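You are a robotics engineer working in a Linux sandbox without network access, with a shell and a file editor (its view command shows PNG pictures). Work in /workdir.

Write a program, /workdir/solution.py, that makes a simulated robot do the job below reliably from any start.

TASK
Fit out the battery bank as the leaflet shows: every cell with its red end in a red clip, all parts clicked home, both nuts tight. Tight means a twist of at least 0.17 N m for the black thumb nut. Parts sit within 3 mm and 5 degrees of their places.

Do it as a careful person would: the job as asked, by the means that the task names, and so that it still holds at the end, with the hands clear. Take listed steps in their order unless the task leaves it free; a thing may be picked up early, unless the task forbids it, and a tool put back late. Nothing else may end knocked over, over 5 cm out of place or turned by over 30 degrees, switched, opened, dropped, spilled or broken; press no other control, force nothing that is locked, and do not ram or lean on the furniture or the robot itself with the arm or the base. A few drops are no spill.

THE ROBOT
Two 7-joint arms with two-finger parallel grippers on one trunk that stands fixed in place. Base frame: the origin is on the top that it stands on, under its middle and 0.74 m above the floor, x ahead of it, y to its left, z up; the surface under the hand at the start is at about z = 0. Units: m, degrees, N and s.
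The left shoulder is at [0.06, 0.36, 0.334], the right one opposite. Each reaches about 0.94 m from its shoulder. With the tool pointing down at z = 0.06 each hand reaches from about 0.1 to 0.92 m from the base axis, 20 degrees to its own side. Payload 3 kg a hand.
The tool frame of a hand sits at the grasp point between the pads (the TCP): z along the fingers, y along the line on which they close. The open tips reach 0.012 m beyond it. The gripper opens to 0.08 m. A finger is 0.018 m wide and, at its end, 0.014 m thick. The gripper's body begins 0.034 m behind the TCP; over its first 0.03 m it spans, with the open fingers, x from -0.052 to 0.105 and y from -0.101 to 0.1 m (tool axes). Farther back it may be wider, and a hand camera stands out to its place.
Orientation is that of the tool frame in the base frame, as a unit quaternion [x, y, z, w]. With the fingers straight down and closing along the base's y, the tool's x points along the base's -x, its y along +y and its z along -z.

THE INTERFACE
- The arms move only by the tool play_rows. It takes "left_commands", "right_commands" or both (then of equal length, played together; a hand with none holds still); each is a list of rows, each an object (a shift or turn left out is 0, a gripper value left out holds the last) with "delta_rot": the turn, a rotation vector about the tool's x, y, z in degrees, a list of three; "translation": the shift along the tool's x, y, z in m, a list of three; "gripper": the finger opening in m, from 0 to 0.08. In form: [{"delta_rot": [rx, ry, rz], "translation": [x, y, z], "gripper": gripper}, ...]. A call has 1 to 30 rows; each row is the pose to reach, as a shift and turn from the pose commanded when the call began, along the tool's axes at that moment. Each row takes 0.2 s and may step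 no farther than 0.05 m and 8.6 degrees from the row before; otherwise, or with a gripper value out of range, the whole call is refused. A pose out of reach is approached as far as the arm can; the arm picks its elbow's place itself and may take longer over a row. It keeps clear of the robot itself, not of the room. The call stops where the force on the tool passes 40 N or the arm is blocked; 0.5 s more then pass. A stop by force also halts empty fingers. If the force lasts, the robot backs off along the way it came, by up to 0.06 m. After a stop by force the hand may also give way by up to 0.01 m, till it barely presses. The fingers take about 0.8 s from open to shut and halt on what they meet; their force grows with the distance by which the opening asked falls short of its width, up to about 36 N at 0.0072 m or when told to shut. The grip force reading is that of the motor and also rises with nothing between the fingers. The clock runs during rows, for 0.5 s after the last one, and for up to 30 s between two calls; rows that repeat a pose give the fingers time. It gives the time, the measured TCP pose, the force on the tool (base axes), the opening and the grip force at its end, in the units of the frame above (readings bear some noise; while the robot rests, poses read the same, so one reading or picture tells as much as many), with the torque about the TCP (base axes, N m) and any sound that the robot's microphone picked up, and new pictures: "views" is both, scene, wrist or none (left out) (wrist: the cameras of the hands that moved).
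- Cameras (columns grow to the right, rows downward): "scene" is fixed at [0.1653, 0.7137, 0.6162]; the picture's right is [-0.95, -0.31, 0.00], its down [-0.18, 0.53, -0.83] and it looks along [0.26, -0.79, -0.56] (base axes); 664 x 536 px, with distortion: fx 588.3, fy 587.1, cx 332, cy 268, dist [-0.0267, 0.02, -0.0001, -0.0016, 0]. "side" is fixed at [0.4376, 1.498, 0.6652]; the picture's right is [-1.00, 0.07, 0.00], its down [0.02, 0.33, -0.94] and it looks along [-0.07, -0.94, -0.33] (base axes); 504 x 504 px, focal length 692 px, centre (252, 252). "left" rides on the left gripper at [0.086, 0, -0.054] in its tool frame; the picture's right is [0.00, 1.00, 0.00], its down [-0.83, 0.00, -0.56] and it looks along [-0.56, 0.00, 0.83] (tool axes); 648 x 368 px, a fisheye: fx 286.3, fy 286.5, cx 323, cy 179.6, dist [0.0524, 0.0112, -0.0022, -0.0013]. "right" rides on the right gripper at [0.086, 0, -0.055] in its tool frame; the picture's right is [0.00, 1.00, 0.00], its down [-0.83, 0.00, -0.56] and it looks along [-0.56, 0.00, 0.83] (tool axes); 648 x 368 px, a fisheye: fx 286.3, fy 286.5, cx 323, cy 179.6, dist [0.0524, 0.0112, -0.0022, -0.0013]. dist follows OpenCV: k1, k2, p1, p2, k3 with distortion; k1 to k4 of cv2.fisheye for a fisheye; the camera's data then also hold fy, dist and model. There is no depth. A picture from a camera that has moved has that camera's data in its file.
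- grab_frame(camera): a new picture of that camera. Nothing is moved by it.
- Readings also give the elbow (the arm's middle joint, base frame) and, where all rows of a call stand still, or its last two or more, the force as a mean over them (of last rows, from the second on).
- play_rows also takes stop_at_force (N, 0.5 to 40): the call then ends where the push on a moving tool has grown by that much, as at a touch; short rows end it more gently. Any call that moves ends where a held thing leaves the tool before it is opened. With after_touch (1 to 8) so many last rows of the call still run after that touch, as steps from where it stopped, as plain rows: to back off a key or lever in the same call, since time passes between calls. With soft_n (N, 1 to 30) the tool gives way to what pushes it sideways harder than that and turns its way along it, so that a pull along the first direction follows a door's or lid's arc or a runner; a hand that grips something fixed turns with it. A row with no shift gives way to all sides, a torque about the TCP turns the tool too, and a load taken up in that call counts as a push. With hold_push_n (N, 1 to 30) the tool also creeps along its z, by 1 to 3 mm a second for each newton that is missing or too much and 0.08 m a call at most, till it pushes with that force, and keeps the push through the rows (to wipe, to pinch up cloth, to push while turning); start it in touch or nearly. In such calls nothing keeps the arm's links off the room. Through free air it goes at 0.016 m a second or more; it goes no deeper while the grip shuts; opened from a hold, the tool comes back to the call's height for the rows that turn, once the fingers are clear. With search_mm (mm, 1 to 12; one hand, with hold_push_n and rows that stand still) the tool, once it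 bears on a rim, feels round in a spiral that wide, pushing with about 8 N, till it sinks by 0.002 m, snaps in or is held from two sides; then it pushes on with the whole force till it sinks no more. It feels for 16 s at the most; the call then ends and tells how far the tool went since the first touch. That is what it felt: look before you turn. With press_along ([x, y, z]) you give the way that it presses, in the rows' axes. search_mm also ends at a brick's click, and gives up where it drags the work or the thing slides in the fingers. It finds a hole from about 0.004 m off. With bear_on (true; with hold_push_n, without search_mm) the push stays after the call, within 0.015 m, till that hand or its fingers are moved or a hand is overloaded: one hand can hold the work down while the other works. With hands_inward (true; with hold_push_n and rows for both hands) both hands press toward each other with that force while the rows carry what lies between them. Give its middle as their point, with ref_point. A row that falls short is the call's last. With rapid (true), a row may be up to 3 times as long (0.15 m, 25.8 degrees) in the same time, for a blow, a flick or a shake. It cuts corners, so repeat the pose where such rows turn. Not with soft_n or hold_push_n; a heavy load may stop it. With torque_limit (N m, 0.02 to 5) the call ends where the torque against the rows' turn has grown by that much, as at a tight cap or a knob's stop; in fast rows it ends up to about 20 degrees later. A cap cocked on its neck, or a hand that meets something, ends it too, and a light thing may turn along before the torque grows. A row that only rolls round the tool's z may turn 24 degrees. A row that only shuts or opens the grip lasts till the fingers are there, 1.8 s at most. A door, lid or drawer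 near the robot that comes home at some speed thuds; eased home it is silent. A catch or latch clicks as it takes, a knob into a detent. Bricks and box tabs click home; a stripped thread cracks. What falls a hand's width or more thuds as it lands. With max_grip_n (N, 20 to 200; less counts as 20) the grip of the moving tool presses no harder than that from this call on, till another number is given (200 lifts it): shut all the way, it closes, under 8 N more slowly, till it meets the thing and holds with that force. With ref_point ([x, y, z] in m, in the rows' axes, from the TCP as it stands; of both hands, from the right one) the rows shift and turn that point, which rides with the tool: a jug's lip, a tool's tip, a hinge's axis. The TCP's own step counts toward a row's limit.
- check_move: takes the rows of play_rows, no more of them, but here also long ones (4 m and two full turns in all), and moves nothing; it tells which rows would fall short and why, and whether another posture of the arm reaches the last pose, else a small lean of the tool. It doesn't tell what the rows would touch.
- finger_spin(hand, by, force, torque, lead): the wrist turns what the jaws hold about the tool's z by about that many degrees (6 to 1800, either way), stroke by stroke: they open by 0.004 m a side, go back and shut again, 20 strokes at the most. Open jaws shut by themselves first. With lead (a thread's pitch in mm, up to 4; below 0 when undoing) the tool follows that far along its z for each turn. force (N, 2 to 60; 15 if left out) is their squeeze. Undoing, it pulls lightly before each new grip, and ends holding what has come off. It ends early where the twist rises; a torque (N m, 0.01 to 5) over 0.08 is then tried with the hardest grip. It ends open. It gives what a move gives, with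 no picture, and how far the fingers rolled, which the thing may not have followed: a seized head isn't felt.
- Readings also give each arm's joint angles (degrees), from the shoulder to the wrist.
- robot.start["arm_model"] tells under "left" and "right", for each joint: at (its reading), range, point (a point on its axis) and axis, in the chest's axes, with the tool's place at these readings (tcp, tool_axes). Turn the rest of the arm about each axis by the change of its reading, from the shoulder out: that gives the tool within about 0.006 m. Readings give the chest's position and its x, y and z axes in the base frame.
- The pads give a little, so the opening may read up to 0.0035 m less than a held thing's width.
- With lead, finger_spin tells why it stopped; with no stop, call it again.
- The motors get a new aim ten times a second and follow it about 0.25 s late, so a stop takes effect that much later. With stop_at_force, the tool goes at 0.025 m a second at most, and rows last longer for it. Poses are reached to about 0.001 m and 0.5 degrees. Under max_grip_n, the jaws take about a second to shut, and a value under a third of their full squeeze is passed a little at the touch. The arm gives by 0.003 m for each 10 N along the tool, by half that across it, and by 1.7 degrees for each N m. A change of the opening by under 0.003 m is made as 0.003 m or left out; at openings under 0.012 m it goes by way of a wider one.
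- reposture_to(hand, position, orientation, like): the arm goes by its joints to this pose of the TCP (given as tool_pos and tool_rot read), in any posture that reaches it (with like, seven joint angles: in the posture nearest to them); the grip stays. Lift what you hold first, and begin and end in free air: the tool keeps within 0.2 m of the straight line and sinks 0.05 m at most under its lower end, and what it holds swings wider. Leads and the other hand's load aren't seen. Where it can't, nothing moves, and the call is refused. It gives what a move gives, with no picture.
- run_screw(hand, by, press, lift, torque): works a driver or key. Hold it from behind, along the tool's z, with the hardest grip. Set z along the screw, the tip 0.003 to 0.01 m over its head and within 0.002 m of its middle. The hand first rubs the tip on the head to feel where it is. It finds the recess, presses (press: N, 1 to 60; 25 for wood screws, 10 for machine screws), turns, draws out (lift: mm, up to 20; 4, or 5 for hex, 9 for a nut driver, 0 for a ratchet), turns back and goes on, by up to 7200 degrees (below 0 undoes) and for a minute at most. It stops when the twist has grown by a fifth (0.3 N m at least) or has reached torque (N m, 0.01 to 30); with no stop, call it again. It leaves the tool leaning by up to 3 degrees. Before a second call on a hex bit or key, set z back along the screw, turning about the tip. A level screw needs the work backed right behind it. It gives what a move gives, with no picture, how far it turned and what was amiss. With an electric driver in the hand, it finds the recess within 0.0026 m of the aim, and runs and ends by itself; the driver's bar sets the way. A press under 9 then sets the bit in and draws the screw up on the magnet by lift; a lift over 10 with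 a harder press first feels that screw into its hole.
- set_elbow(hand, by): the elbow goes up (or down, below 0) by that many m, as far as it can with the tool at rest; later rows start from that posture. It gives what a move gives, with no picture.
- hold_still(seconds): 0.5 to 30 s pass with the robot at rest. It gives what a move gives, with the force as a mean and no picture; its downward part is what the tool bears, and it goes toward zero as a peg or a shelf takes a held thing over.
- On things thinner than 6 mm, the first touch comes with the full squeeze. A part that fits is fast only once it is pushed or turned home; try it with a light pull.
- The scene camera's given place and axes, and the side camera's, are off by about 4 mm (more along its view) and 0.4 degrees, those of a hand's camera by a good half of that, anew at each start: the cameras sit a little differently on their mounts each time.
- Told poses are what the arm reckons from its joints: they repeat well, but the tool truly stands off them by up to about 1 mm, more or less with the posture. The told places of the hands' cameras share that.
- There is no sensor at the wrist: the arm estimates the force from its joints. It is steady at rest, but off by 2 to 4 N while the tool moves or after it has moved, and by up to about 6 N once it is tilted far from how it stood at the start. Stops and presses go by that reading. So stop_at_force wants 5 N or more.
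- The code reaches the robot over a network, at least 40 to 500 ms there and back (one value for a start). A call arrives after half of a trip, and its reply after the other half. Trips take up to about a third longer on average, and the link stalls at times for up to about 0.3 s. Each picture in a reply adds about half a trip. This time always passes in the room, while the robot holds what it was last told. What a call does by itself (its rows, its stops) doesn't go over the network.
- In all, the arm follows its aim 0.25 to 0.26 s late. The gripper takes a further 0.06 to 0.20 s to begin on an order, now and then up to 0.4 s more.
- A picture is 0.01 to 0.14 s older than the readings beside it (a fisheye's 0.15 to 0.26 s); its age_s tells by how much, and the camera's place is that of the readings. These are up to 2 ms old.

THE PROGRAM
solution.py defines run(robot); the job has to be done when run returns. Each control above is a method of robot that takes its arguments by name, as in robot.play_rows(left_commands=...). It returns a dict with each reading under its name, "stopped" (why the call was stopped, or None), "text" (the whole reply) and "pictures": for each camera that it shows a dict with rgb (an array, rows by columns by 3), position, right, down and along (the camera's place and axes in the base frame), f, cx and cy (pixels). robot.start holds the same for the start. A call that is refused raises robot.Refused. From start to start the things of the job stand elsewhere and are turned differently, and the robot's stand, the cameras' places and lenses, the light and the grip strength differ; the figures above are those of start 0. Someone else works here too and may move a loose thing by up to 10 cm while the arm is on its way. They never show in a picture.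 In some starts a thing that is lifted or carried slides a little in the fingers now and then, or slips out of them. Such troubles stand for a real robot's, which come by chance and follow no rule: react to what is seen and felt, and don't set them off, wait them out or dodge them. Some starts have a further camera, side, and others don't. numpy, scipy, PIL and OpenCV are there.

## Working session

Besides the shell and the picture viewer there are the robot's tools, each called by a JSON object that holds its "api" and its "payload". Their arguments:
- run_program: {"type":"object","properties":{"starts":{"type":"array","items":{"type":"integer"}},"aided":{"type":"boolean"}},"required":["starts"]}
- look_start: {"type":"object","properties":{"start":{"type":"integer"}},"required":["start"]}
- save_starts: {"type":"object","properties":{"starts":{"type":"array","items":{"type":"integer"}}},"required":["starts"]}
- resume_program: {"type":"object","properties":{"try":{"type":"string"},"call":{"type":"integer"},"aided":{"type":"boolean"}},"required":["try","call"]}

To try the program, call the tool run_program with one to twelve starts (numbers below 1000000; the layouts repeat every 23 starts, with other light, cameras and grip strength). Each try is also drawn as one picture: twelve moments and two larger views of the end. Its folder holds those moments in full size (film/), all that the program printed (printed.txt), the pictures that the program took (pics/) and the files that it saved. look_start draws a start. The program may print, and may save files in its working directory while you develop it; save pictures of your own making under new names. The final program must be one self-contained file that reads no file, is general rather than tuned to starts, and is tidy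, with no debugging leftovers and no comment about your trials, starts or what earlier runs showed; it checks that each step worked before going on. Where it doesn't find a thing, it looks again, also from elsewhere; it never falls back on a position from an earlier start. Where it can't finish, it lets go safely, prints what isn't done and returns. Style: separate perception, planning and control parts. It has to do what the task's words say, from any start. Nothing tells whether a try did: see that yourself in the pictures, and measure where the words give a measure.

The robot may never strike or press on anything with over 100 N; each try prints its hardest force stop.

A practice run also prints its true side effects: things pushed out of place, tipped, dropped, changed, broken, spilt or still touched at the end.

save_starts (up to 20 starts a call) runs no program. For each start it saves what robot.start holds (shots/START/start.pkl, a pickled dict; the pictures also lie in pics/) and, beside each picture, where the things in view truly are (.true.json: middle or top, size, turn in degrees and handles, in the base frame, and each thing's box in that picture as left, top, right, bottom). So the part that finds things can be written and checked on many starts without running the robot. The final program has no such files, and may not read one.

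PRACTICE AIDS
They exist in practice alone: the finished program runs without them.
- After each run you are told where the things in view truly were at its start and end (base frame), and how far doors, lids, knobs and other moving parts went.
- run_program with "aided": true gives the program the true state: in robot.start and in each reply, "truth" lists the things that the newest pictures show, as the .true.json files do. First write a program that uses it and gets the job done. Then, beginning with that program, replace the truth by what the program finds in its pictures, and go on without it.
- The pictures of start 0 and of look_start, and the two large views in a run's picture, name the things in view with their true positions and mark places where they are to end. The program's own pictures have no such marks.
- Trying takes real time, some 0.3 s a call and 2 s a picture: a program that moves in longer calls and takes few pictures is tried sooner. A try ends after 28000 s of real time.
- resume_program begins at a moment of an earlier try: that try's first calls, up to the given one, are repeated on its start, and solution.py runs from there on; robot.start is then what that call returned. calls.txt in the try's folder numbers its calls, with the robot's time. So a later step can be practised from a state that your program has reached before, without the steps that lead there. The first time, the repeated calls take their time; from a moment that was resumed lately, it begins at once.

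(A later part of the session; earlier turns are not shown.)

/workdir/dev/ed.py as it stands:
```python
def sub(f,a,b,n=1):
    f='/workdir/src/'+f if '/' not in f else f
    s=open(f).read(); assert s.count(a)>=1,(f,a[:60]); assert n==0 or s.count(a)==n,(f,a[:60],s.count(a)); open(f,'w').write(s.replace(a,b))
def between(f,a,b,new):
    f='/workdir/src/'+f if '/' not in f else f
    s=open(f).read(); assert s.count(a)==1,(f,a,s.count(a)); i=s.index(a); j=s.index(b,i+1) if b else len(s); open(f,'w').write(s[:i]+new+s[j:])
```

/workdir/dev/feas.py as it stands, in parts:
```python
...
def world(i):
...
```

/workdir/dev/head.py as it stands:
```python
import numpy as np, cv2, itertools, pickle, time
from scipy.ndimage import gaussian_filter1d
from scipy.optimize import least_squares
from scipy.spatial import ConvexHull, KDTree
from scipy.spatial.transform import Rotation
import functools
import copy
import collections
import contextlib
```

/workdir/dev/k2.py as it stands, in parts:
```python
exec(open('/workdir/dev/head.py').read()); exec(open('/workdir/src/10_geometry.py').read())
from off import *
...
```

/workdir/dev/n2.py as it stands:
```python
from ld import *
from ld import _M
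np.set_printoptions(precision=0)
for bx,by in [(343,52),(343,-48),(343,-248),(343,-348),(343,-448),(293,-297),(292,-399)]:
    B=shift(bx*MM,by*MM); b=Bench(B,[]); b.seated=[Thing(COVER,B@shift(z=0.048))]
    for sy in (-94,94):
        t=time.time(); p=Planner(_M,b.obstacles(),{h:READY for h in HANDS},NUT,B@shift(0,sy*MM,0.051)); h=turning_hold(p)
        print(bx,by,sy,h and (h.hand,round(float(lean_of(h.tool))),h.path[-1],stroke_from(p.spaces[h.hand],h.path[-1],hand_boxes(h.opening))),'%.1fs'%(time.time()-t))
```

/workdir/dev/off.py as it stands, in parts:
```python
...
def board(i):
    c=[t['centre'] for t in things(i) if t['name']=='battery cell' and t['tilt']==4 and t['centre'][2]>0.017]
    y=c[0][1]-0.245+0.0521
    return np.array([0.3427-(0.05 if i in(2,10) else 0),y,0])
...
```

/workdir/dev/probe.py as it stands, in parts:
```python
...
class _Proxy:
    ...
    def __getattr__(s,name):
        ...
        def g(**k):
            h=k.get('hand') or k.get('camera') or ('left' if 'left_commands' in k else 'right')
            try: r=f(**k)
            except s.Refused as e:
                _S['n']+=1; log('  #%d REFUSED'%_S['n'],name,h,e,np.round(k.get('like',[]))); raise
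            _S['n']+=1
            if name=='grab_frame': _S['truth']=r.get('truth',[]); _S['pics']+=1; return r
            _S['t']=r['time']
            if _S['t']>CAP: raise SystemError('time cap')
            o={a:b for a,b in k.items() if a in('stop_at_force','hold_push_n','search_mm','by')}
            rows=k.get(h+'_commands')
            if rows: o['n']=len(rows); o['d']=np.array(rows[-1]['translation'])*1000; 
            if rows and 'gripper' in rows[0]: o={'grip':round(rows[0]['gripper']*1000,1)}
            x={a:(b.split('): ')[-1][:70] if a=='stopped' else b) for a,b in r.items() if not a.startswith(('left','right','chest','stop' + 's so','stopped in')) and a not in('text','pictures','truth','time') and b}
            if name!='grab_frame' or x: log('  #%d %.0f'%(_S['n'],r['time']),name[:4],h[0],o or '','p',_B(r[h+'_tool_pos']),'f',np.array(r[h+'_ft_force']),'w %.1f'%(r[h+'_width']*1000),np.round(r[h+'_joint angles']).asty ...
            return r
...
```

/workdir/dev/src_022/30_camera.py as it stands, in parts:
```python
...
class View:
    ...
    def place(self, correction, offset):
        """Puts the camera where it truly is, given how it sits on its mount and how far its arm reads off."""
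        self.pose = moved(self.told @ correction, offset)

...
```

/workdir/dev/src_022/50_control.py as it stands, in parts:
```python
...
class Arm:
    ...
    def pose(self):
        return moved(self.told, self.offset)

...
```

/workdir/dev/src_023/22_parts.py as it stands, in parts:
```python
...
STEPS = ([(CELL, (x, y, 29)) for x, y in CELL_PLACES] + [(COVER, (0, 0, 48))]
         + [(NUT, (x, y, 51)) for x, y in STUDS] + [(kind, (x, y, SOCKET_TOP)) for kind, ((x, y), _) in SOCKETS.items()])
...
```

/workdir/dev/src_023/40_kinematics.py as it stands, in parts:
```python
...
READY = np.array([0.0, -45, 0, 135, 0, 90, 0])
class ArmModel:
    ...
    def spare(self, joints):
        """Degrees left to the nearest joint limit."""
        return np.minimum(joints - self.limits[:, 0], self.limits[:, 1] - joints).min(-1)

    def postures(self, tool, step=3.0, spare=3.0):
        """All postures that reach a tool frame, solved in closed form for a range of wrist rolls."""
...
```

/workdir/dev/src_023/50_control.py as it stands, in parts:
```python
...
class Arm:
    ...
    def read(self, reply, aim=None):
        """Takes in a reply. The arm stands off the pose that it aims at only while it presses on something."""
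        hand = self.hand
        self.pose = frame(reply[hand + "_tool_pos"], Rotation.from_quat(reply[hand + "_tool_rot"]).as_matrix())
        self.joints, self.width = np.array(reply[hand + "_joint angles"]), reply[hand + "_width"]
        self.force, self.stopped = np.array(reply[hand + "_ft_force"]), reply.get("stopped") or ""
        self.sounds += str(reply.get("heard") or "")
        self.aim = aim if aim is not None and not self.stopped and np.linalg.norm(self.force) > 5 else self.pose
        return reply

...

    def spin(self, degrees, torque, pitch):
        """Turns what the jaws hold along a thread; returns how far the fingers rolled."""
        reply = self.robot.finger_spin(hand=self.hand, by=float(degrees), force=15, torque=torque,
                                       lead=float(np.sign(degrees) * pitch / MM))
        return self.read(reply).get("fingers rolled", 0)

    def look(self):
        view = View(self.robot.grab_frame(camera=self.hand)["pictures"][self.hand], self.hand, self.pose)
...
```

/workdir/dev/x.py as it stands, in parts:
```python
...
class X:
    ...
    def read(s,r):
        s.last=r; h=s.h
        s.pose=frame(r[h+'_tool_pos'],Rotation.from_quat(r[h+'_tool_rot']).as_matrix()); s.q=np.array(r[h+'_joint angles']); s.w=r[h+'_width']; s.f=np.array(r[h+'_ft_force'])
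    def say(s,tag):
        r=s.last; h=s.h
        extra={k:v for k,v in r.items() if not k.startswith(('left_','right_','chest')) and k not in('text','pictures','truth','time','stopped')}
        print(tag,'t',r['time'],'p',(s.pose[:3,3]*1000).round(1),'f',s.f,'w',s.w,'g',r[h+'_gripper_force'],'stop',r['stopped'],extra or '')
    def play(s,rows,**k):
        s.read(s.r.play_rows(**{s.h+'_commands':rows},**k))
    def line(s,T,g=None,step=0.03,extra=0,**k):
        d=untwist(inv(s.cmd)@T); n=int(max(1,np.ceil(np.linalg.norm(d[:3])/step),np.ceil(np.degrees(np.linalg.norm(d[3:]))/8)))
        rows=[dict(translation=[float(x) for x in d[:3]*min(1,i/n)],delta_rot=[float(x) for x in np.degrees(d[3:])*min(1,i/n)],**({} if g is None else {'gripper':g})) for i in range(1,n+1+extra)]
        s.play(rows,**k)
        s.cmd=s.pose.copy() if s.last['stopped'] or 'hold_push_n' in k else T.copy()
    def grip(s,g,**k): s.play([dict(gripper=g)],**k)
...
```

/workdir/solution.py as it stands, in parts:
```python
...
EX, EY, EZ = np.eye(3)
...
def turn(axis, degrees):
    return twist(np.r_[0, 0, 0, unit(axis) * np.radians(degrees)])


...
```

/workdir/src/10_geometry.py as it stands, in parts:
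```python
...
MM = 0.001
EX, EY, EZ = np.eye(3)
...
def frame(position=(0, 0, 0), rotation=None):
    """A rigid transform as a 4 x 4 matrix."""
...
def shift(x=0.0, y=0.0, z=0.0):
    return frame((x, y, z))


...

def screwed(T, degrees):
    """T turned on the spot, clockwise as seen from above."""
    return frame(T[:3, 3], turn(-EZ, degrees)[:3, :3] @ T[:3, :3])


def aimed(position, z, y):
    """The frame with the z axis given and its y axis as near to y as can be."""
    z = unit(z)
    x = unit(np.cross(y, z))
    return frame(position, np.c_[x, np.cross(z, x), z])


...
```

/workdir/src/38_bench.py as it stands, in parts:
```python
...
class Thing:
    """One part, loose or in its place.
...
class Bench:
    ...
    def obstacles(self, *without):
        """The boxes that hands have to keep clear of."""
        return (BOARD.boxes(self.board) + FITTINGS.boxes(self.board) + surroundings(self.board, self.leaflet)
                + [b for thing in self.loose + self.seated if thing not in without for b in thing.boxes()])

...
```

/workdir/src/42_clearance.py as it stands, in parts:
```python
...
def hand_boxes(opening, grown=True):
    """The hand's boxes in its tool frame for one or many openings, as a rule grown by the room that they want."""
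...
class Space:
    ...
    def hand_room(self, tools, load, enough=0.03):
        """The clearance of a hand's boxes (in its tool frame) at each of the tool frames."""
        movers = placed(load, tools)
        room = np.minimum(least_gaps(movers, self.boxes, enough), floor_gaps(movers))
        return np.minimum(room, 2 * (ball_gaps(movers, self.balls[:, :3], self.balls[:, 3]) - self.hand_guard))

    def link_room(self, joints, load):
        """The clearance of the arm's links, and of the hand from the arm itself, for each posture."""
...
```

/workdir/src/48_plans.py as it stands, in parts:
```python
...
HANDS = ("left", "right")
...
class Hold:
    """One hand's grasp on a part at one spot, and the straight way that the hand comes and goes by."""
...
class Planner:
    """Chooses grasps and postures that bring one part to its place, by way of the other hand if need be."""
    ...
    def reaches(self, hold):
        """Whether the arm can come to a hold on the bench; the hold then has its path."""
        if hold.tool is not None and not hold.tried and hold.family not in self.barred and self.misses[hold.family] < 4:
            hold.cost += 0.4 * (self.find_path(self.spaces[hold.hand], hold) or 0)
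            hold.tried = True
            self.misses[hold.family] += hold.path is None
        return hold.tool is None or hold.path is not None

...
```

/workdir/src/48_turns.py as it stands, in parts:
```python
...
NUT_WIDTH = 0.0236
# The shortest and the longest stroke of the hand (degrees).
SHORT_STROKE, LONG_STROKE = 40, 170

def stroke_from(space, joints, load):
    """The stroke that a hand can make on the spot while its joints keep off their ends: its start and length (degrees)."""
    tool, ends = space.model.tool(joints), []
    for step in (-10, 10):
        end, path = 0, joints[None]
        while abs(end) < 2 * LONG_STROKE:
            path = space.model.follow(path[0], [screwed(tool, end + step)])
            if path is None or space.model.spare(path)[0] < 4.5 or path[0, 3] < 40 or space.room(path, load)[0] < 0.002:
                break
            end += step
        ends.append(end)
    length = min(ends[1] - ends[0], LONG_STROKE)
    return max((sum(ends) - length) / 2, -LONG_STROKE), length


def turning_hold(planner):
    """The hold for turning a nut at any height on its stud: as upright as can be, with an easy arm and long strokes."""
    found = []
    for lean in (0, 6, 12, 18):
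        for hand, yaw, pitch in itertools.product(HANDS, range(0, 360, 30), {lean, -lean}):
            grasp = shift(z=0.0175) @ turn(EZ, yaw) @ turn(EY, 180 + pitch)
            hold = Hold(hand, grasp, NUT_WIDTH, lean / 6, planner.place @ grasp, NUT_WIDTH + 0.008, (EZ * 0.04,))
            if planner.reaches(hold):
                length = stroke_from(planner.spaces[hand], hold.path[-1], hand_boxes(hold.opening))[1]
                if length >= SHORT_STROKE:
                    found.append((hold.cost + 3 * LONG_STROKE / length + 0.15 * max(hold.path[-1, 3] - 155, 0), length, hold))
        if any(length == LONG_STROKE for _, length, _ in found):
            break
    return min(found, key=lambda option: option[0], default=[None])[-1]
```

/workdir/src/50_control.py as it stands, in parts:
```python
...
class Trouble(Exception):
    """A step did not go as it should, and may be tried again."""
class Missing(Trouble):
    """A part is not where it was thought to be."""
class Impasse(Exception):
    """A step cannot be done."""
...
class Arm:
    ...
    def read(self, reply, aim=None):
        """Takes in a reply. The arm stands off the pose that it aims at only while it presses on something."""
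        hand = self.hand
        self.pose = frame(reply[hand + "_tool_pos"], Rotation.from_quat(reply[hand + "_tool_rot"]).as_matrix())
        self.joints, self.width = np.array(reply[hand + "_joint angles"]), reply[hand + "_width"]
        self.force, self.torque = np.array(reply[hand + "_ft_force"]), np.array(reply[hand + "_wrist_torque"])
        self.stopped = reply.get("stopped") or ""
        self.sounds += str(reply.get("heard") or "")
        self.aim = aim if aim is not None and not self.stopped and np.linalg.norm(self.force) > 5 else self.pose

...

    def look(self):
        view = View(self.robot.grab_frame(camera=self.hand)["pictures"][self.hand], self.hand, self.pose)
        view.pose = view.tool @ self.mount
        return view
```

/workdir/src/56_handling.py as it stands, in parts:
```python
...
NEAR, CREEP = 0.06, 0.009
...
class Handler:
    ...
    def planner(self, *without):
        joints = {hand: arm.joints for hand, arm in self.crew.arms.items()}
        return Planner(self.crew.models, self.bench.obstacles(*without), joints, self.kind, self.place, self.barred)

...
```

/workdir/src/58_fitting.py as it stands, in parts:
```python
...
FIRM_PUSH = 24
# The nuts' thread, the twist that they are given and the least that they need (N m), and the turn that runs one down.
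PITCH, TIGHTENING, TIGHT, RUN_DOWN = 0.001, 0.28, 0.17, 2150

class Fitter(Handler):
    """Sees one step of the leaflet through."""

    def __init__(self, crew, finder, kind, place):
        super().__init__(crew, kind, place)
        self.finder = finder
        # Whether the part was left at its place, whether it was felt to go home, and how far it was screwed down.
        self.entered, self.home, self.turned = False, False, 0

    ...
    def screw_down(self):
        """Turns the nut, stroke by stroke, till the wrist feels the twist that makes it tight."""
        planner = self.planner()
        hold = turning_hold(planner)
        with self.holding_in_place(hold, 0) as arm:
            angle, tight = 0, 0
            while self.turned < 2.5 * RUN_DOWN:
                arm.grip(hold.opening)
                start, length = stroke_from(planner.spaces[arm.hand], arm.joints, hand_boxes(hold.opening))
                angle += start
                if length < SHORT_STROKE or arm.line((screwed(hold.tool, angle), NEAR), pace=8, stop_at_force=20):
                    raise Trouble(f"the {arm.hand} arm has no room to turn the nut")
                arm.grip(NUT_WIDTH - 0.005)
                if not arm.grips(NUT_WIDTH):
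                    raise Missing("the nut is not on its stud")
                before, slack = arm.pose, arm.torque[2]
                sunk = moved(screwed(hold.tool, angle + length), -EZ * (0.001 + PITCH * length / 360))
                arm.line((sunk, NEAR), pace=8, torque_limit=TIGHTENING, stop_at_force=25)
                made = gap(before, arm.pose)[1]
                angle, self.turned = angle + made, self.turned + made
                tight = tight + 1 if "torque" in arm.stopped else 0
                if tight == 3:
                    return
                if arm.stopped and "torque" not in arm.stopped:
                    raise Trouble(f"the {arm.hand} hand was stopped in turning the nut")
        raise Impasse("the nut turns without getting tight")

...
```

```bash
cd /workdir; cat > dev/e30.py <<'E'
exec(open('/workdir/dev/x.py').read()) if False else None
def run(robot):
    a=X(robot,'right'); T0=a.pose.copy()
    def tz(n=4):
        out=[]
        for _ in range(n): a.play([{}]*3); out.append(a.last['right_wrist_torque'][2])
        return np.round(out,2)
    def roll(deg,pace,**k):
        n=int(np.ceil(abs(deg)/pace)); q=a.q[6]
        a.play([dict(delta_rot=[0,0,deg*(i+1)/n]) for i in range(n)],**k); return '%.0f%s(%.2f)'%(a.q[6]-q,'T' if a.last['stopped'] else '',a.last['right_wrist_torque'][2])
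    def back(): 
        a.grip(0.0316); a.cmd=a.pose.copy(); a.line(T0)
    print('rest',tz(8)); a.read(robot.hold_still(seconds=3)); print(a.last['right_wrist_torque'],a.last['text'][-300:])
    for pace,lim in ((2,0.1),(2,0.2),(4,0.2),(8,0.2)):
        out=[]
        for _ in range(5): out.append(roll(56,pace,torque_limit=lim)); back()
        print('free',pace,lim,out)
    a.grip(0.0186); print('run',roll(56,8),tz()); 
    for i in range(8): print('on',roll(10,2),tz(3))
    back(); print('open',tz(3))
    a.grip(0.0186); print('grip',tz(3))
    for i in range(5): print('again',roll(6,1),tz(3))
    back(); a.line(T0@turn(EZ,50)); print(a.q.round())
    for by in (30,30,60):
        a.read(robot.finger_spin(hand='right',by=by,force=15,torque=0.25,lead=1.0)); a.say('spin'); print(a.q.round())
    back(); a.grip(0.0); print('hard',tz(3))
    for i in range(6): print('hard',roll(6,1),tz(3),a.last.get('heard'))
E
cat dev/head.py src/[1-8]*.py dev/x.py dev/e30.py > solution.py; sed -n '136,140p' runs/024_start33/calls.txt
```

```text
136 350.1 s play_rows
137 351.7 s play_rows
138 356.5 s play_rows
139 357.9 s play_rows
140 361.8 s play_rows
```

{"api": "resume_program", "payload": {"try": "024_start33", "call": 138}}

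```text
start 33: the program ran to its end; ended at 687 s after 172 calls; force stops 2, the hardest at 40 N; side effects: bank cover is still touched; bank nut1 is still touched; picture: runs/025_start33/film.png
truly, at the start (base frame, m): cell cover middle [0.444, -0.429, 0.011], turned -85.0 degrees; yellow fuse middle [0.123, -0.751, 0.005], turned 38.0 degrees; green fuse middle [0.085, -0.567, 0.005], turned -105.0 degrees; orange fuse middle [0.415, -0.864, 0.005], turned 27.0 degrees; blue fuse middle [0.143, -0.667, 0.005], turned 104.0 degrees; black relay middle [0.488, -0.816, 0.014], turned 156.0 degrees; purple relay middle [0.097, -0.495, 0.014], turned 115.0 degrees; volt meter middle [0.046, -0.77, 0.014], turned 67.0 degrees; charging module middle [0.435, -0.619, 0.013], turned -53.0 degrees; isolator link middle [0.273, -0.81, 0.008], turned 120.0 degrees; battery cell middle [0.139, -0.219, 0.011], turned 34.0 degrees; battery cell middle [0.25, -0.205, 0.018], turned 90.0 degrees; battery cell middle [0.29, -0.205, 0.018], turned -90.0 degrees; battery cell middle [0.328, -0.205, 0.018], turned -90.0 degrees; battery cell middle [0.366, -0.205, 0.018], turned 90.0 degrees; battery cell middle [0.443, -0.283, 0.011], turned 7.0 degrees
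truly, at the end (base frame, m): cell cover middle [0.294, -0.398, 0.059], turned 90.0 degrees; yellow fuse middle [0.123, -0.751, 0.005], turned 38.0 degrees; green fuse middle [0.085, -0.567, 0.005], turned -105.0 degrees; orange fuse middle [0.415, -0.864, 0.005], turned 27.0 degrees; blue fuse middle [0.143, -0.667, 0.005], turned 104.0 degrees; black relay middle [0.488, -0.816, 0.014], turned 156.0 degrees; purple relay middle [0.097, -0.495, 0.014], turned 115.0 degrees; volt meter middle [0.046, -0.77, 0.014], turned 67.0 degrees; charging module middle [0.435, -0.619, 0.013], turned -53.0 degrees; isolator link middle [0.273, -0.81, 0.008], turned 120.0 degrees; battery cell middle [0.139, -0.219, 0.011], turned 34.0 degrees; battery cell middle [0.25, -0.205, 0.018], turned 90.0 degrees; battery cell middle [0.29, -0.205, 0.018], turned -90.0 degrees; battery cell middle [0.328, -0.205, 0.018], turned -90.0 degrees; battery cell middle [0.366, -0.205, 0.018], turned 90.0 degrees; battery cell middle [0.443, -0.283, 0.011], turned 7.0 degrees
rest [0.18 0.18 0.19 0.18 0.18 0.18 0.18 0.19]
[0.15, -0.09, 0.18]  0.57]
right_wrist_torque: [0.15, -0.09, 0.18]
right_width: 0.0324
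right_gripper_force: 1.6
right_joint angles: [94.0, 82.9, -72.5, 172.8, 107.9, 76.0, -199.4]
right_elbow: [0.1159, -0.0389, 0.348]
chest position: [-0.0, 0.0001, 0.3339]
chest axes: [[1.0, 0.0, 0.0], [0.0, 1.0, 0.0], [0.0, 0.0, 1.0]]
free 2 0.1 ['54(0.04)', '43T(0.14)', '54(-0.07)', '14T(0.14)', '28T(0.13)']
free 2 0.2 ['54(0.09)', '54(-0.04)', '54(0.08)', '54(0.00)', '54(-0.07)']
free 4 0.2 ['55(0.04)', '55(-0.07)', '45T(0.09)', '54(0.08)', '26T(0.06)']
free 8 0.2 ['55(-0.05)', '18T(0.18)', '55(0.17)', '55(0.17)', '53T(0.01)']
run 54(0.17) [0.08 0.11 0.14 0.16]
on 10(0.04) [-0.01 -0.04 -0.09]
on 10(0.21) [0.14 0.1  0.12]
on 9(0.25) [0.19 0.2  0.19]
on 10(0.23) [0.21 0.22 0.18]
on 10(0.22) [0.23 0.22 0.2 ]
on 10(0.19) [0.14 0.19 0.14]
on 10(0.44) [0.32 0.39 0.4 ]
on 10(0.34) [0.28 0.25 0.24]
open [0.09 0.07 0.07]
grip [0.03 0.03 0.04]
again 6(0.03) [-0.03  0.04 -0.07]
again 6(0.26) [0.24 0.17 0.22]
again 6(0.26) [0.25 0.23 0.17]
again 6(0.23) [0.16 0.11 0.08]
again 6(0.14) [0.13 0.06 0.11]
[  90.   72.  -75.  172.  105.   65. -153.]
spin t 624.4 p [ 288.5 -494.2   67.4] f [-0.7 -1.3 -0.8] w 0.0364 g 0.1 stop None {'stops so far': '1, the hardest at 40 N', 'fingers rolled': 30.0, 'strokes': 2}
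[  87.   60.  -78.  172.  100.   54. -107.]
spin t 630.6 p [ 287.4 -492.    67.9] f [ 0.1 -1.6 -0.2] w 0.0371 g 0.1 stop None {'stops so far': '1, the hardest at 40 N', 'fingers rolled': 30.0, 'strokes': 1}
[ 86.  52. -79. 172.  98.  46. -77.]
spin t 637.3 p [ 290.7 -487.5   68.4] f [ 0.3 -1.6  0.5] w 0.0371 g 0.1 stop None {'stops so far': '1, the hardest at 40 N', 'fingers rolled': 60.0, 'strokes': 1}
[ 83.  38. -80. 172.  94.  33. -19.]
hard [0.16 0.09 0.11]
hard 2(0.06) [0.11 0.05 0.07] None
hard -4T(0.01) [0.09 0.07 0.07] None
hard -4(0.00) [0. 0. 0.] None
hard -11(0.09) [0.13 0.05 0.1 ] None
hard 1(0.29) [0.28 0.2  0.26] None
hard 4(0.04) [0.07 0.05 0.06] None
```

```bash
cd /workdir; cat > /tmp/e6.py <<'E'
import sys; sys.path.insert(0,'/workdir/dev')
from ed import *
f='48_turns.py'
sub(f,'SHORT_STROKE, LONG_STROKE = 40, 170','SHORT_STROKE, LONG_STROKE = 40, 140')
sub(f,'space.model.spare(path)[0] < 4.5','space.model.spare(path)[0] < 3.2')
sub(f,'''    return max((sum(ends) - length) / 2, -LONG_STROKE), length''','''    return max((sum(ends) - length) / 2, -170), length''')
between(f,'def turning_hold',None,'''def turning_hold(planner):
    """The hold for turning a nut at any height on its stud, with an arm that is not folded up and has long strokes."""
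    found = []
    for hand, yaw in itertools.product(HANDS, range(0, 360, 15)):
        grasp = shift(z=0.0175) @ turn(EZ, yaw) @ turn(EY, 180)
        hold = Hold(hand, grasp, NUT_WIDTH, 0, planner.place @ grasp, NUT_WIDTH + 0.008, (EZ * 0.035,))
        if planner.reaches(hold):
            length = stroke_from(planner.spaces[hand], hold.path[-1], hand_boxes(hold.opening))[1]
            if length >= SHORT_STROKE:
                found.append((hold.cost + 3 * LONG_STROKE / length + 0.15 * max(hold.path[-1, 3] - 155, 0), hold))
    return min(found, key=lambda option: option[0], default=[None])[-1]
''')
sub('10_geometry.py','''def screwed(T, degrees):
    """T turned on the spot, clockwise as seen from above."""
    return frame(T[:3, 3], turn(-EZ, degrees)[:3, :3] @ T[:3, :3])


''','')
sub(f,'screwed(tool, end + step)','tool @ turn(EZ, end + step)')
sub(f,'can make on the spot while','can make about its z while')
E
python /tmp/e6.py; export OMP_NUM_THREADS=1 OPENBLAS_NUM_THREADS=1; python dev/n2.py; cat /tmp/feas1.txt | tail -4
```

```text
343 52 -94 ('right', 0, array([ 25.,  14.,  20., 150., -17.,  17.,   0.]), (-140.0, 140)) 3.8s
343 52 94 ('right', 0, array([ 59.,  30.,   2., 120.,  -2.,  30.,   2.]), (-120.0, 140)) 4.0s
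343 -48 -94 ('left', 0, array([ 58.,  29.,   2., 121.,  -2.,  30.,   2.]), (-20.0, 140)) 3.8s
343 -48 94 ('left', 0, array([ 24.,  14.,  20., 151., -17.,  17.,   0.]), (-5.0, 140)) 3.3s
343 -248 -94 ('left', 0, array([68., 57., -0., 69.,  0., 54., -7.]), (-30.0, 140)) 1.9s
343 -248 94 ('left', 0, array([ 60.,  31.,   1., 119.,  -1.,  31.,   2.]), (-20.0, 140)) 3.7s
343 -348 -94 ('right', 0, array([-85., -77., 102., 166.,  98.,  75.,  65.]), (-165.0, 140)) 1.2s
343 -348 94 ('left', 0, array([66., 42., -0., 97.,  0., 41.,  5.]), (-15.0, 140)) 2.2s
343 -448 -94 ('right', 0, array([  43.,  -79., -101.,  159.,  -96.,   76.,  -38.]), (-75.0, 140)) 1.8s
343 -448 94 ('left', 0, array([69., 60., -1., 64.,  1., 56., -7.]), (-30.0, 140)) 1.8s
293 -297 -94 ('left', 0, array([ 62.,  68.,  20.,  52., -21.,  63.,   5.]), (0.0, 140)) 1.2s
293 -297 94 ('left', 0, array([ 67.,  33.,   1., 114.,  -1.,  33.,  -7.]), (-30.0, 140)) 2.2s
292 -399 -94 ('right', 0, array([-91., -81., 103., 171., 101.,  79.,  -7.]), (-35.0, 140)) 1.3s
292 -399 94 ('left', 0, array([70., 47.,  0., 88., -0., 45., -4.]), (20.0, 140)) 1.5s
11 cec:<649 r6:212 r0/0>[18] yef:<249 l4:140 lrl10/0>[11] blf:<399 r4:100 rl29/14>[6]
15 blr:<151 r38:180 rl14/0>[18] yef:<311 stage[ 153 -179] lr14/0>[12] orf:<144 l24o:132 lr30/14>[18]
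18 yef:<131 r38o:212 rl29/15>[14]
20 
```

```bash
cd /workdir; cat > /tmp/e7.py <<'E'
import sys; sys.path.insert(0,'/workdir/dev')
from ed import *
sub('48_turns.py','0.15 * max(hold.path[-1, 3] - 155, 0)','2 * (hold.path[-1, 3] > 155)')
f='58_fitting.py'
between(f,'''            angle, tight = 0, 0''','''        raise Impasse("the nut turns''','''            arm.grip(hold.opening)
            for _ in range(80):
                start, length = stroke_from(planner.spaces[arm.hand], arm.joints, hand_boxes(hold.opening))
                tool = aimed(hold.tool[:3, 3], -EZ, arm.pose[:3, 1]) @ turn(EZ, start)
                if length < SHORT_STROKE or arm.line((tool, NEAR), pace=8):
                    raise Trouble(f"the {arm.hand} arm has no room to turn the nut")
                self.turned += arm.spin(length, TIGHT, PITCH)
                if "torque asked for" in arm.stopped:
                    return
                if "force" in arm.stopped or "room" in arm.stopped:
                    raise Trouble(f"the {arm.hand} hand was stopped in turning the nut")
                if "nothing" in arm.stopped:
                    raise Missing("the nut is not on its stud")
                if self.turned > 2.5 * RUN_DOWN:
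                    break
''')
between(f,'''# The nuts' thread''','''class Fitter''','''# The nuts' thread, the twist that they are given (N m) and the turn that runs one down (degrees).
PITCH, TIGHT, RUN_DOWN = 0.001, 0.25, 2150


''')
f='50_control.py'
sub(f,'''        self.force, self.torque = np.array(reply[hand + "_ft_force"]), np.array(reply[hand + "_wrist_torque"])
        self.stopped = reply.get("stopped") or ""
''','''        self.force, self.stopped = np.array(reply[hand + "_ft_force"]), reply.get("stopped") or ""
''')
sub(f,'''    def look(self):''','''    def spin(self, degrees, torque, pitch):
        """Turns what lies between the fingers down a thread, and lets go; returns how far the fingers rolled."""
        reply = self.robot.finger_spin(hand=self.hand, by=float(degrees), force=15, torque=torque, lead=pitch / MM)
        self.read(reply)
        return reply.get("fingers rolled", 0)

    def look(self):''')
f='/workdir/dev/probe.py'
sub(f,'''name[:4]=='repo' or k.get('stop_at_force')==20 or 'torque_limit' in k else''','''name[:4] in('repo','fing') or _S.get('step') in (7,8) else''')
sub(f,''''tz %.3f'%r[h+'_wrist_torque'][2] if _S.get('step') in (7,8) and rows else '',''','')
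E
python /tmp/e7.py; CAP=1400 dev/pb.sh "[6,7,8]" 1
```

```text
(no output)
```

```bash
cd /workdir/dev; cat > z1.py <<'E'
from feas import *
from feas import _M
np.set_printoptions(precision=0)
i=int(sys.argv[1]); n=int(sys.argv[2])
bench=world(i); bench.loose=[]
for kind,pl in STEPS[:n]: bench.seated.append(Thing(kind,bench.board@shift(*np.array(pl)*MM)))
kind,pl=STEPS[n]; place=bench.board@shift(*np.array(pl)*MM); P=Planner(_M,bench.obstacles(),{h:READY for h in HANDS},kind,place)
print(place[:3,3]*1000,len(P.seat_holds))
seen=set()
for h in P.seat_holds:
    if h.family in seen: continue
    seen.add(h.family); sp=P.spaces[h.hand]; load=hand_boxes(h.opening)
    Q=sp.model.postures(h.tool,1.5,2.5); hr=sp.hand_room(np.array([h.tool,h.hover]),load)*1000
    Q2=Q[Q[:,3]>40] if len(Q) else Q
    lr=sp.link_room(Q2,load)*1000 if len(Q2) else [-999]
    print(h.hand[0],'z',h.tool[:3,2]*100,'x',h.tool[:3,0]*100,'w',round(h.width*1000),'n',len(Q),len(Q2),'q4max',Q[:,3].max().round() if len(Q) else None,'hand',hr,'link',round(max(lr)),P.reaches(h))
E
export OMP_NUM_THREADS=1 OPENBLAS_NUM_THREADS=1; python z1.py 10 16 | grep -v "n 0 0" | cut -c1-150
```

```text
[ 206. -409.   27.] 498Traceback (most recent call last):
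  File "/workdir/dev/z1.py", line 13, in <module>
    Q=sp.model.postures(h.tool,1.5,2.5); hr=sp.hand_room(np.array([h.tool,h.hover]),load)*1000
                                                                          ^^^^^^^
  File "/workdir/src/48_plans.py", line 19, in hover
    return moved(self.tool, self.way)
  File "/workdir/src/10_geometry.py", line 50, in moved
    return frame(T[:3, 3] + offset, T[:3, :3])
                 ~~~~~~~~~^~~~~~~~
TypeError: unsupported operand type(s) for +: 'float' and 'NoneType'
```

```bash
cd /workdir; wc -l src/*.py; ls dev
```

```text
    63 src/10_geometry.py
   147 src/20_shapes.py
   108 src/22_parts.py
   143 src/30_camera.py
    70 src/31_colour.py
   148 src/32_fit.py
   147 src/34_board.py
   216 src/36_poses.py
   214 src/38_bench.py
   125 src/40_kinematics.py
   164 src/42_clearance.py
    90 src/44_routes.py
    69 src/46_grasps.py
   269 src/48_plans.py
   118 src/48_tips.py
    37 src/48_turns.py
    53 src/49_viewpoints.py
   117 src/50_control.py
    84 src/52_crew.py
   124 src/54_finding.py
   147 src/56_handling.py
   232 src/58_fitting.py
    21 src/60_job.py
  2906 total
b1.py
b2.py
ba.py
ba_D0.pkl
ba_T.pkl
c1.py
c2.py
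c3.py
c4.py
cal
cam0.py
colours.pkl
dims.py
e1.py
e2.py
e3.py
e30.py
e4.py
e5.py
ed.py
f1.py
f2.py
f3.py
f4.py
f_a.txt
f_b.txt
feas.py
feasA.txt
feasB.txt
g1.py
g2.py
head.py
k2.py
k3.py
kin.py
l1.py
ld.py
lg.sh
lib0.py
m2.py
m3.py
m4.py
m5.py
m6.py
meas.py
mont.py
n1.py
n2.py
nb.py
off.py
p1.py
p2.py
p3.py
p4.py
p5.py
p6.py
p7.py
pall.sh
pb.sh
pk.py
probe.py
pv.py
r1.py
r2.py
r3.py
r4.py
r5.py
r6.py
rv.py
s1.py
s2.py
sall.sh
src_019
src_022
src_023
t1.py
truth.py
v1.py
v2.py
v3.py
v4.py
v5.py
v6.py
v7.py
vis.py
w1.py
w2.py
x.py
xb.sh
y1.py
y2.py
y3.py
y4.py
y5.py
y6.py
y7.py
y8.py
z1.py
z10.py
z11.py
z12.py
z2.py
z3.py
z4.py
z5.py
z6.py
z7.py
z8.py
z9.py
```

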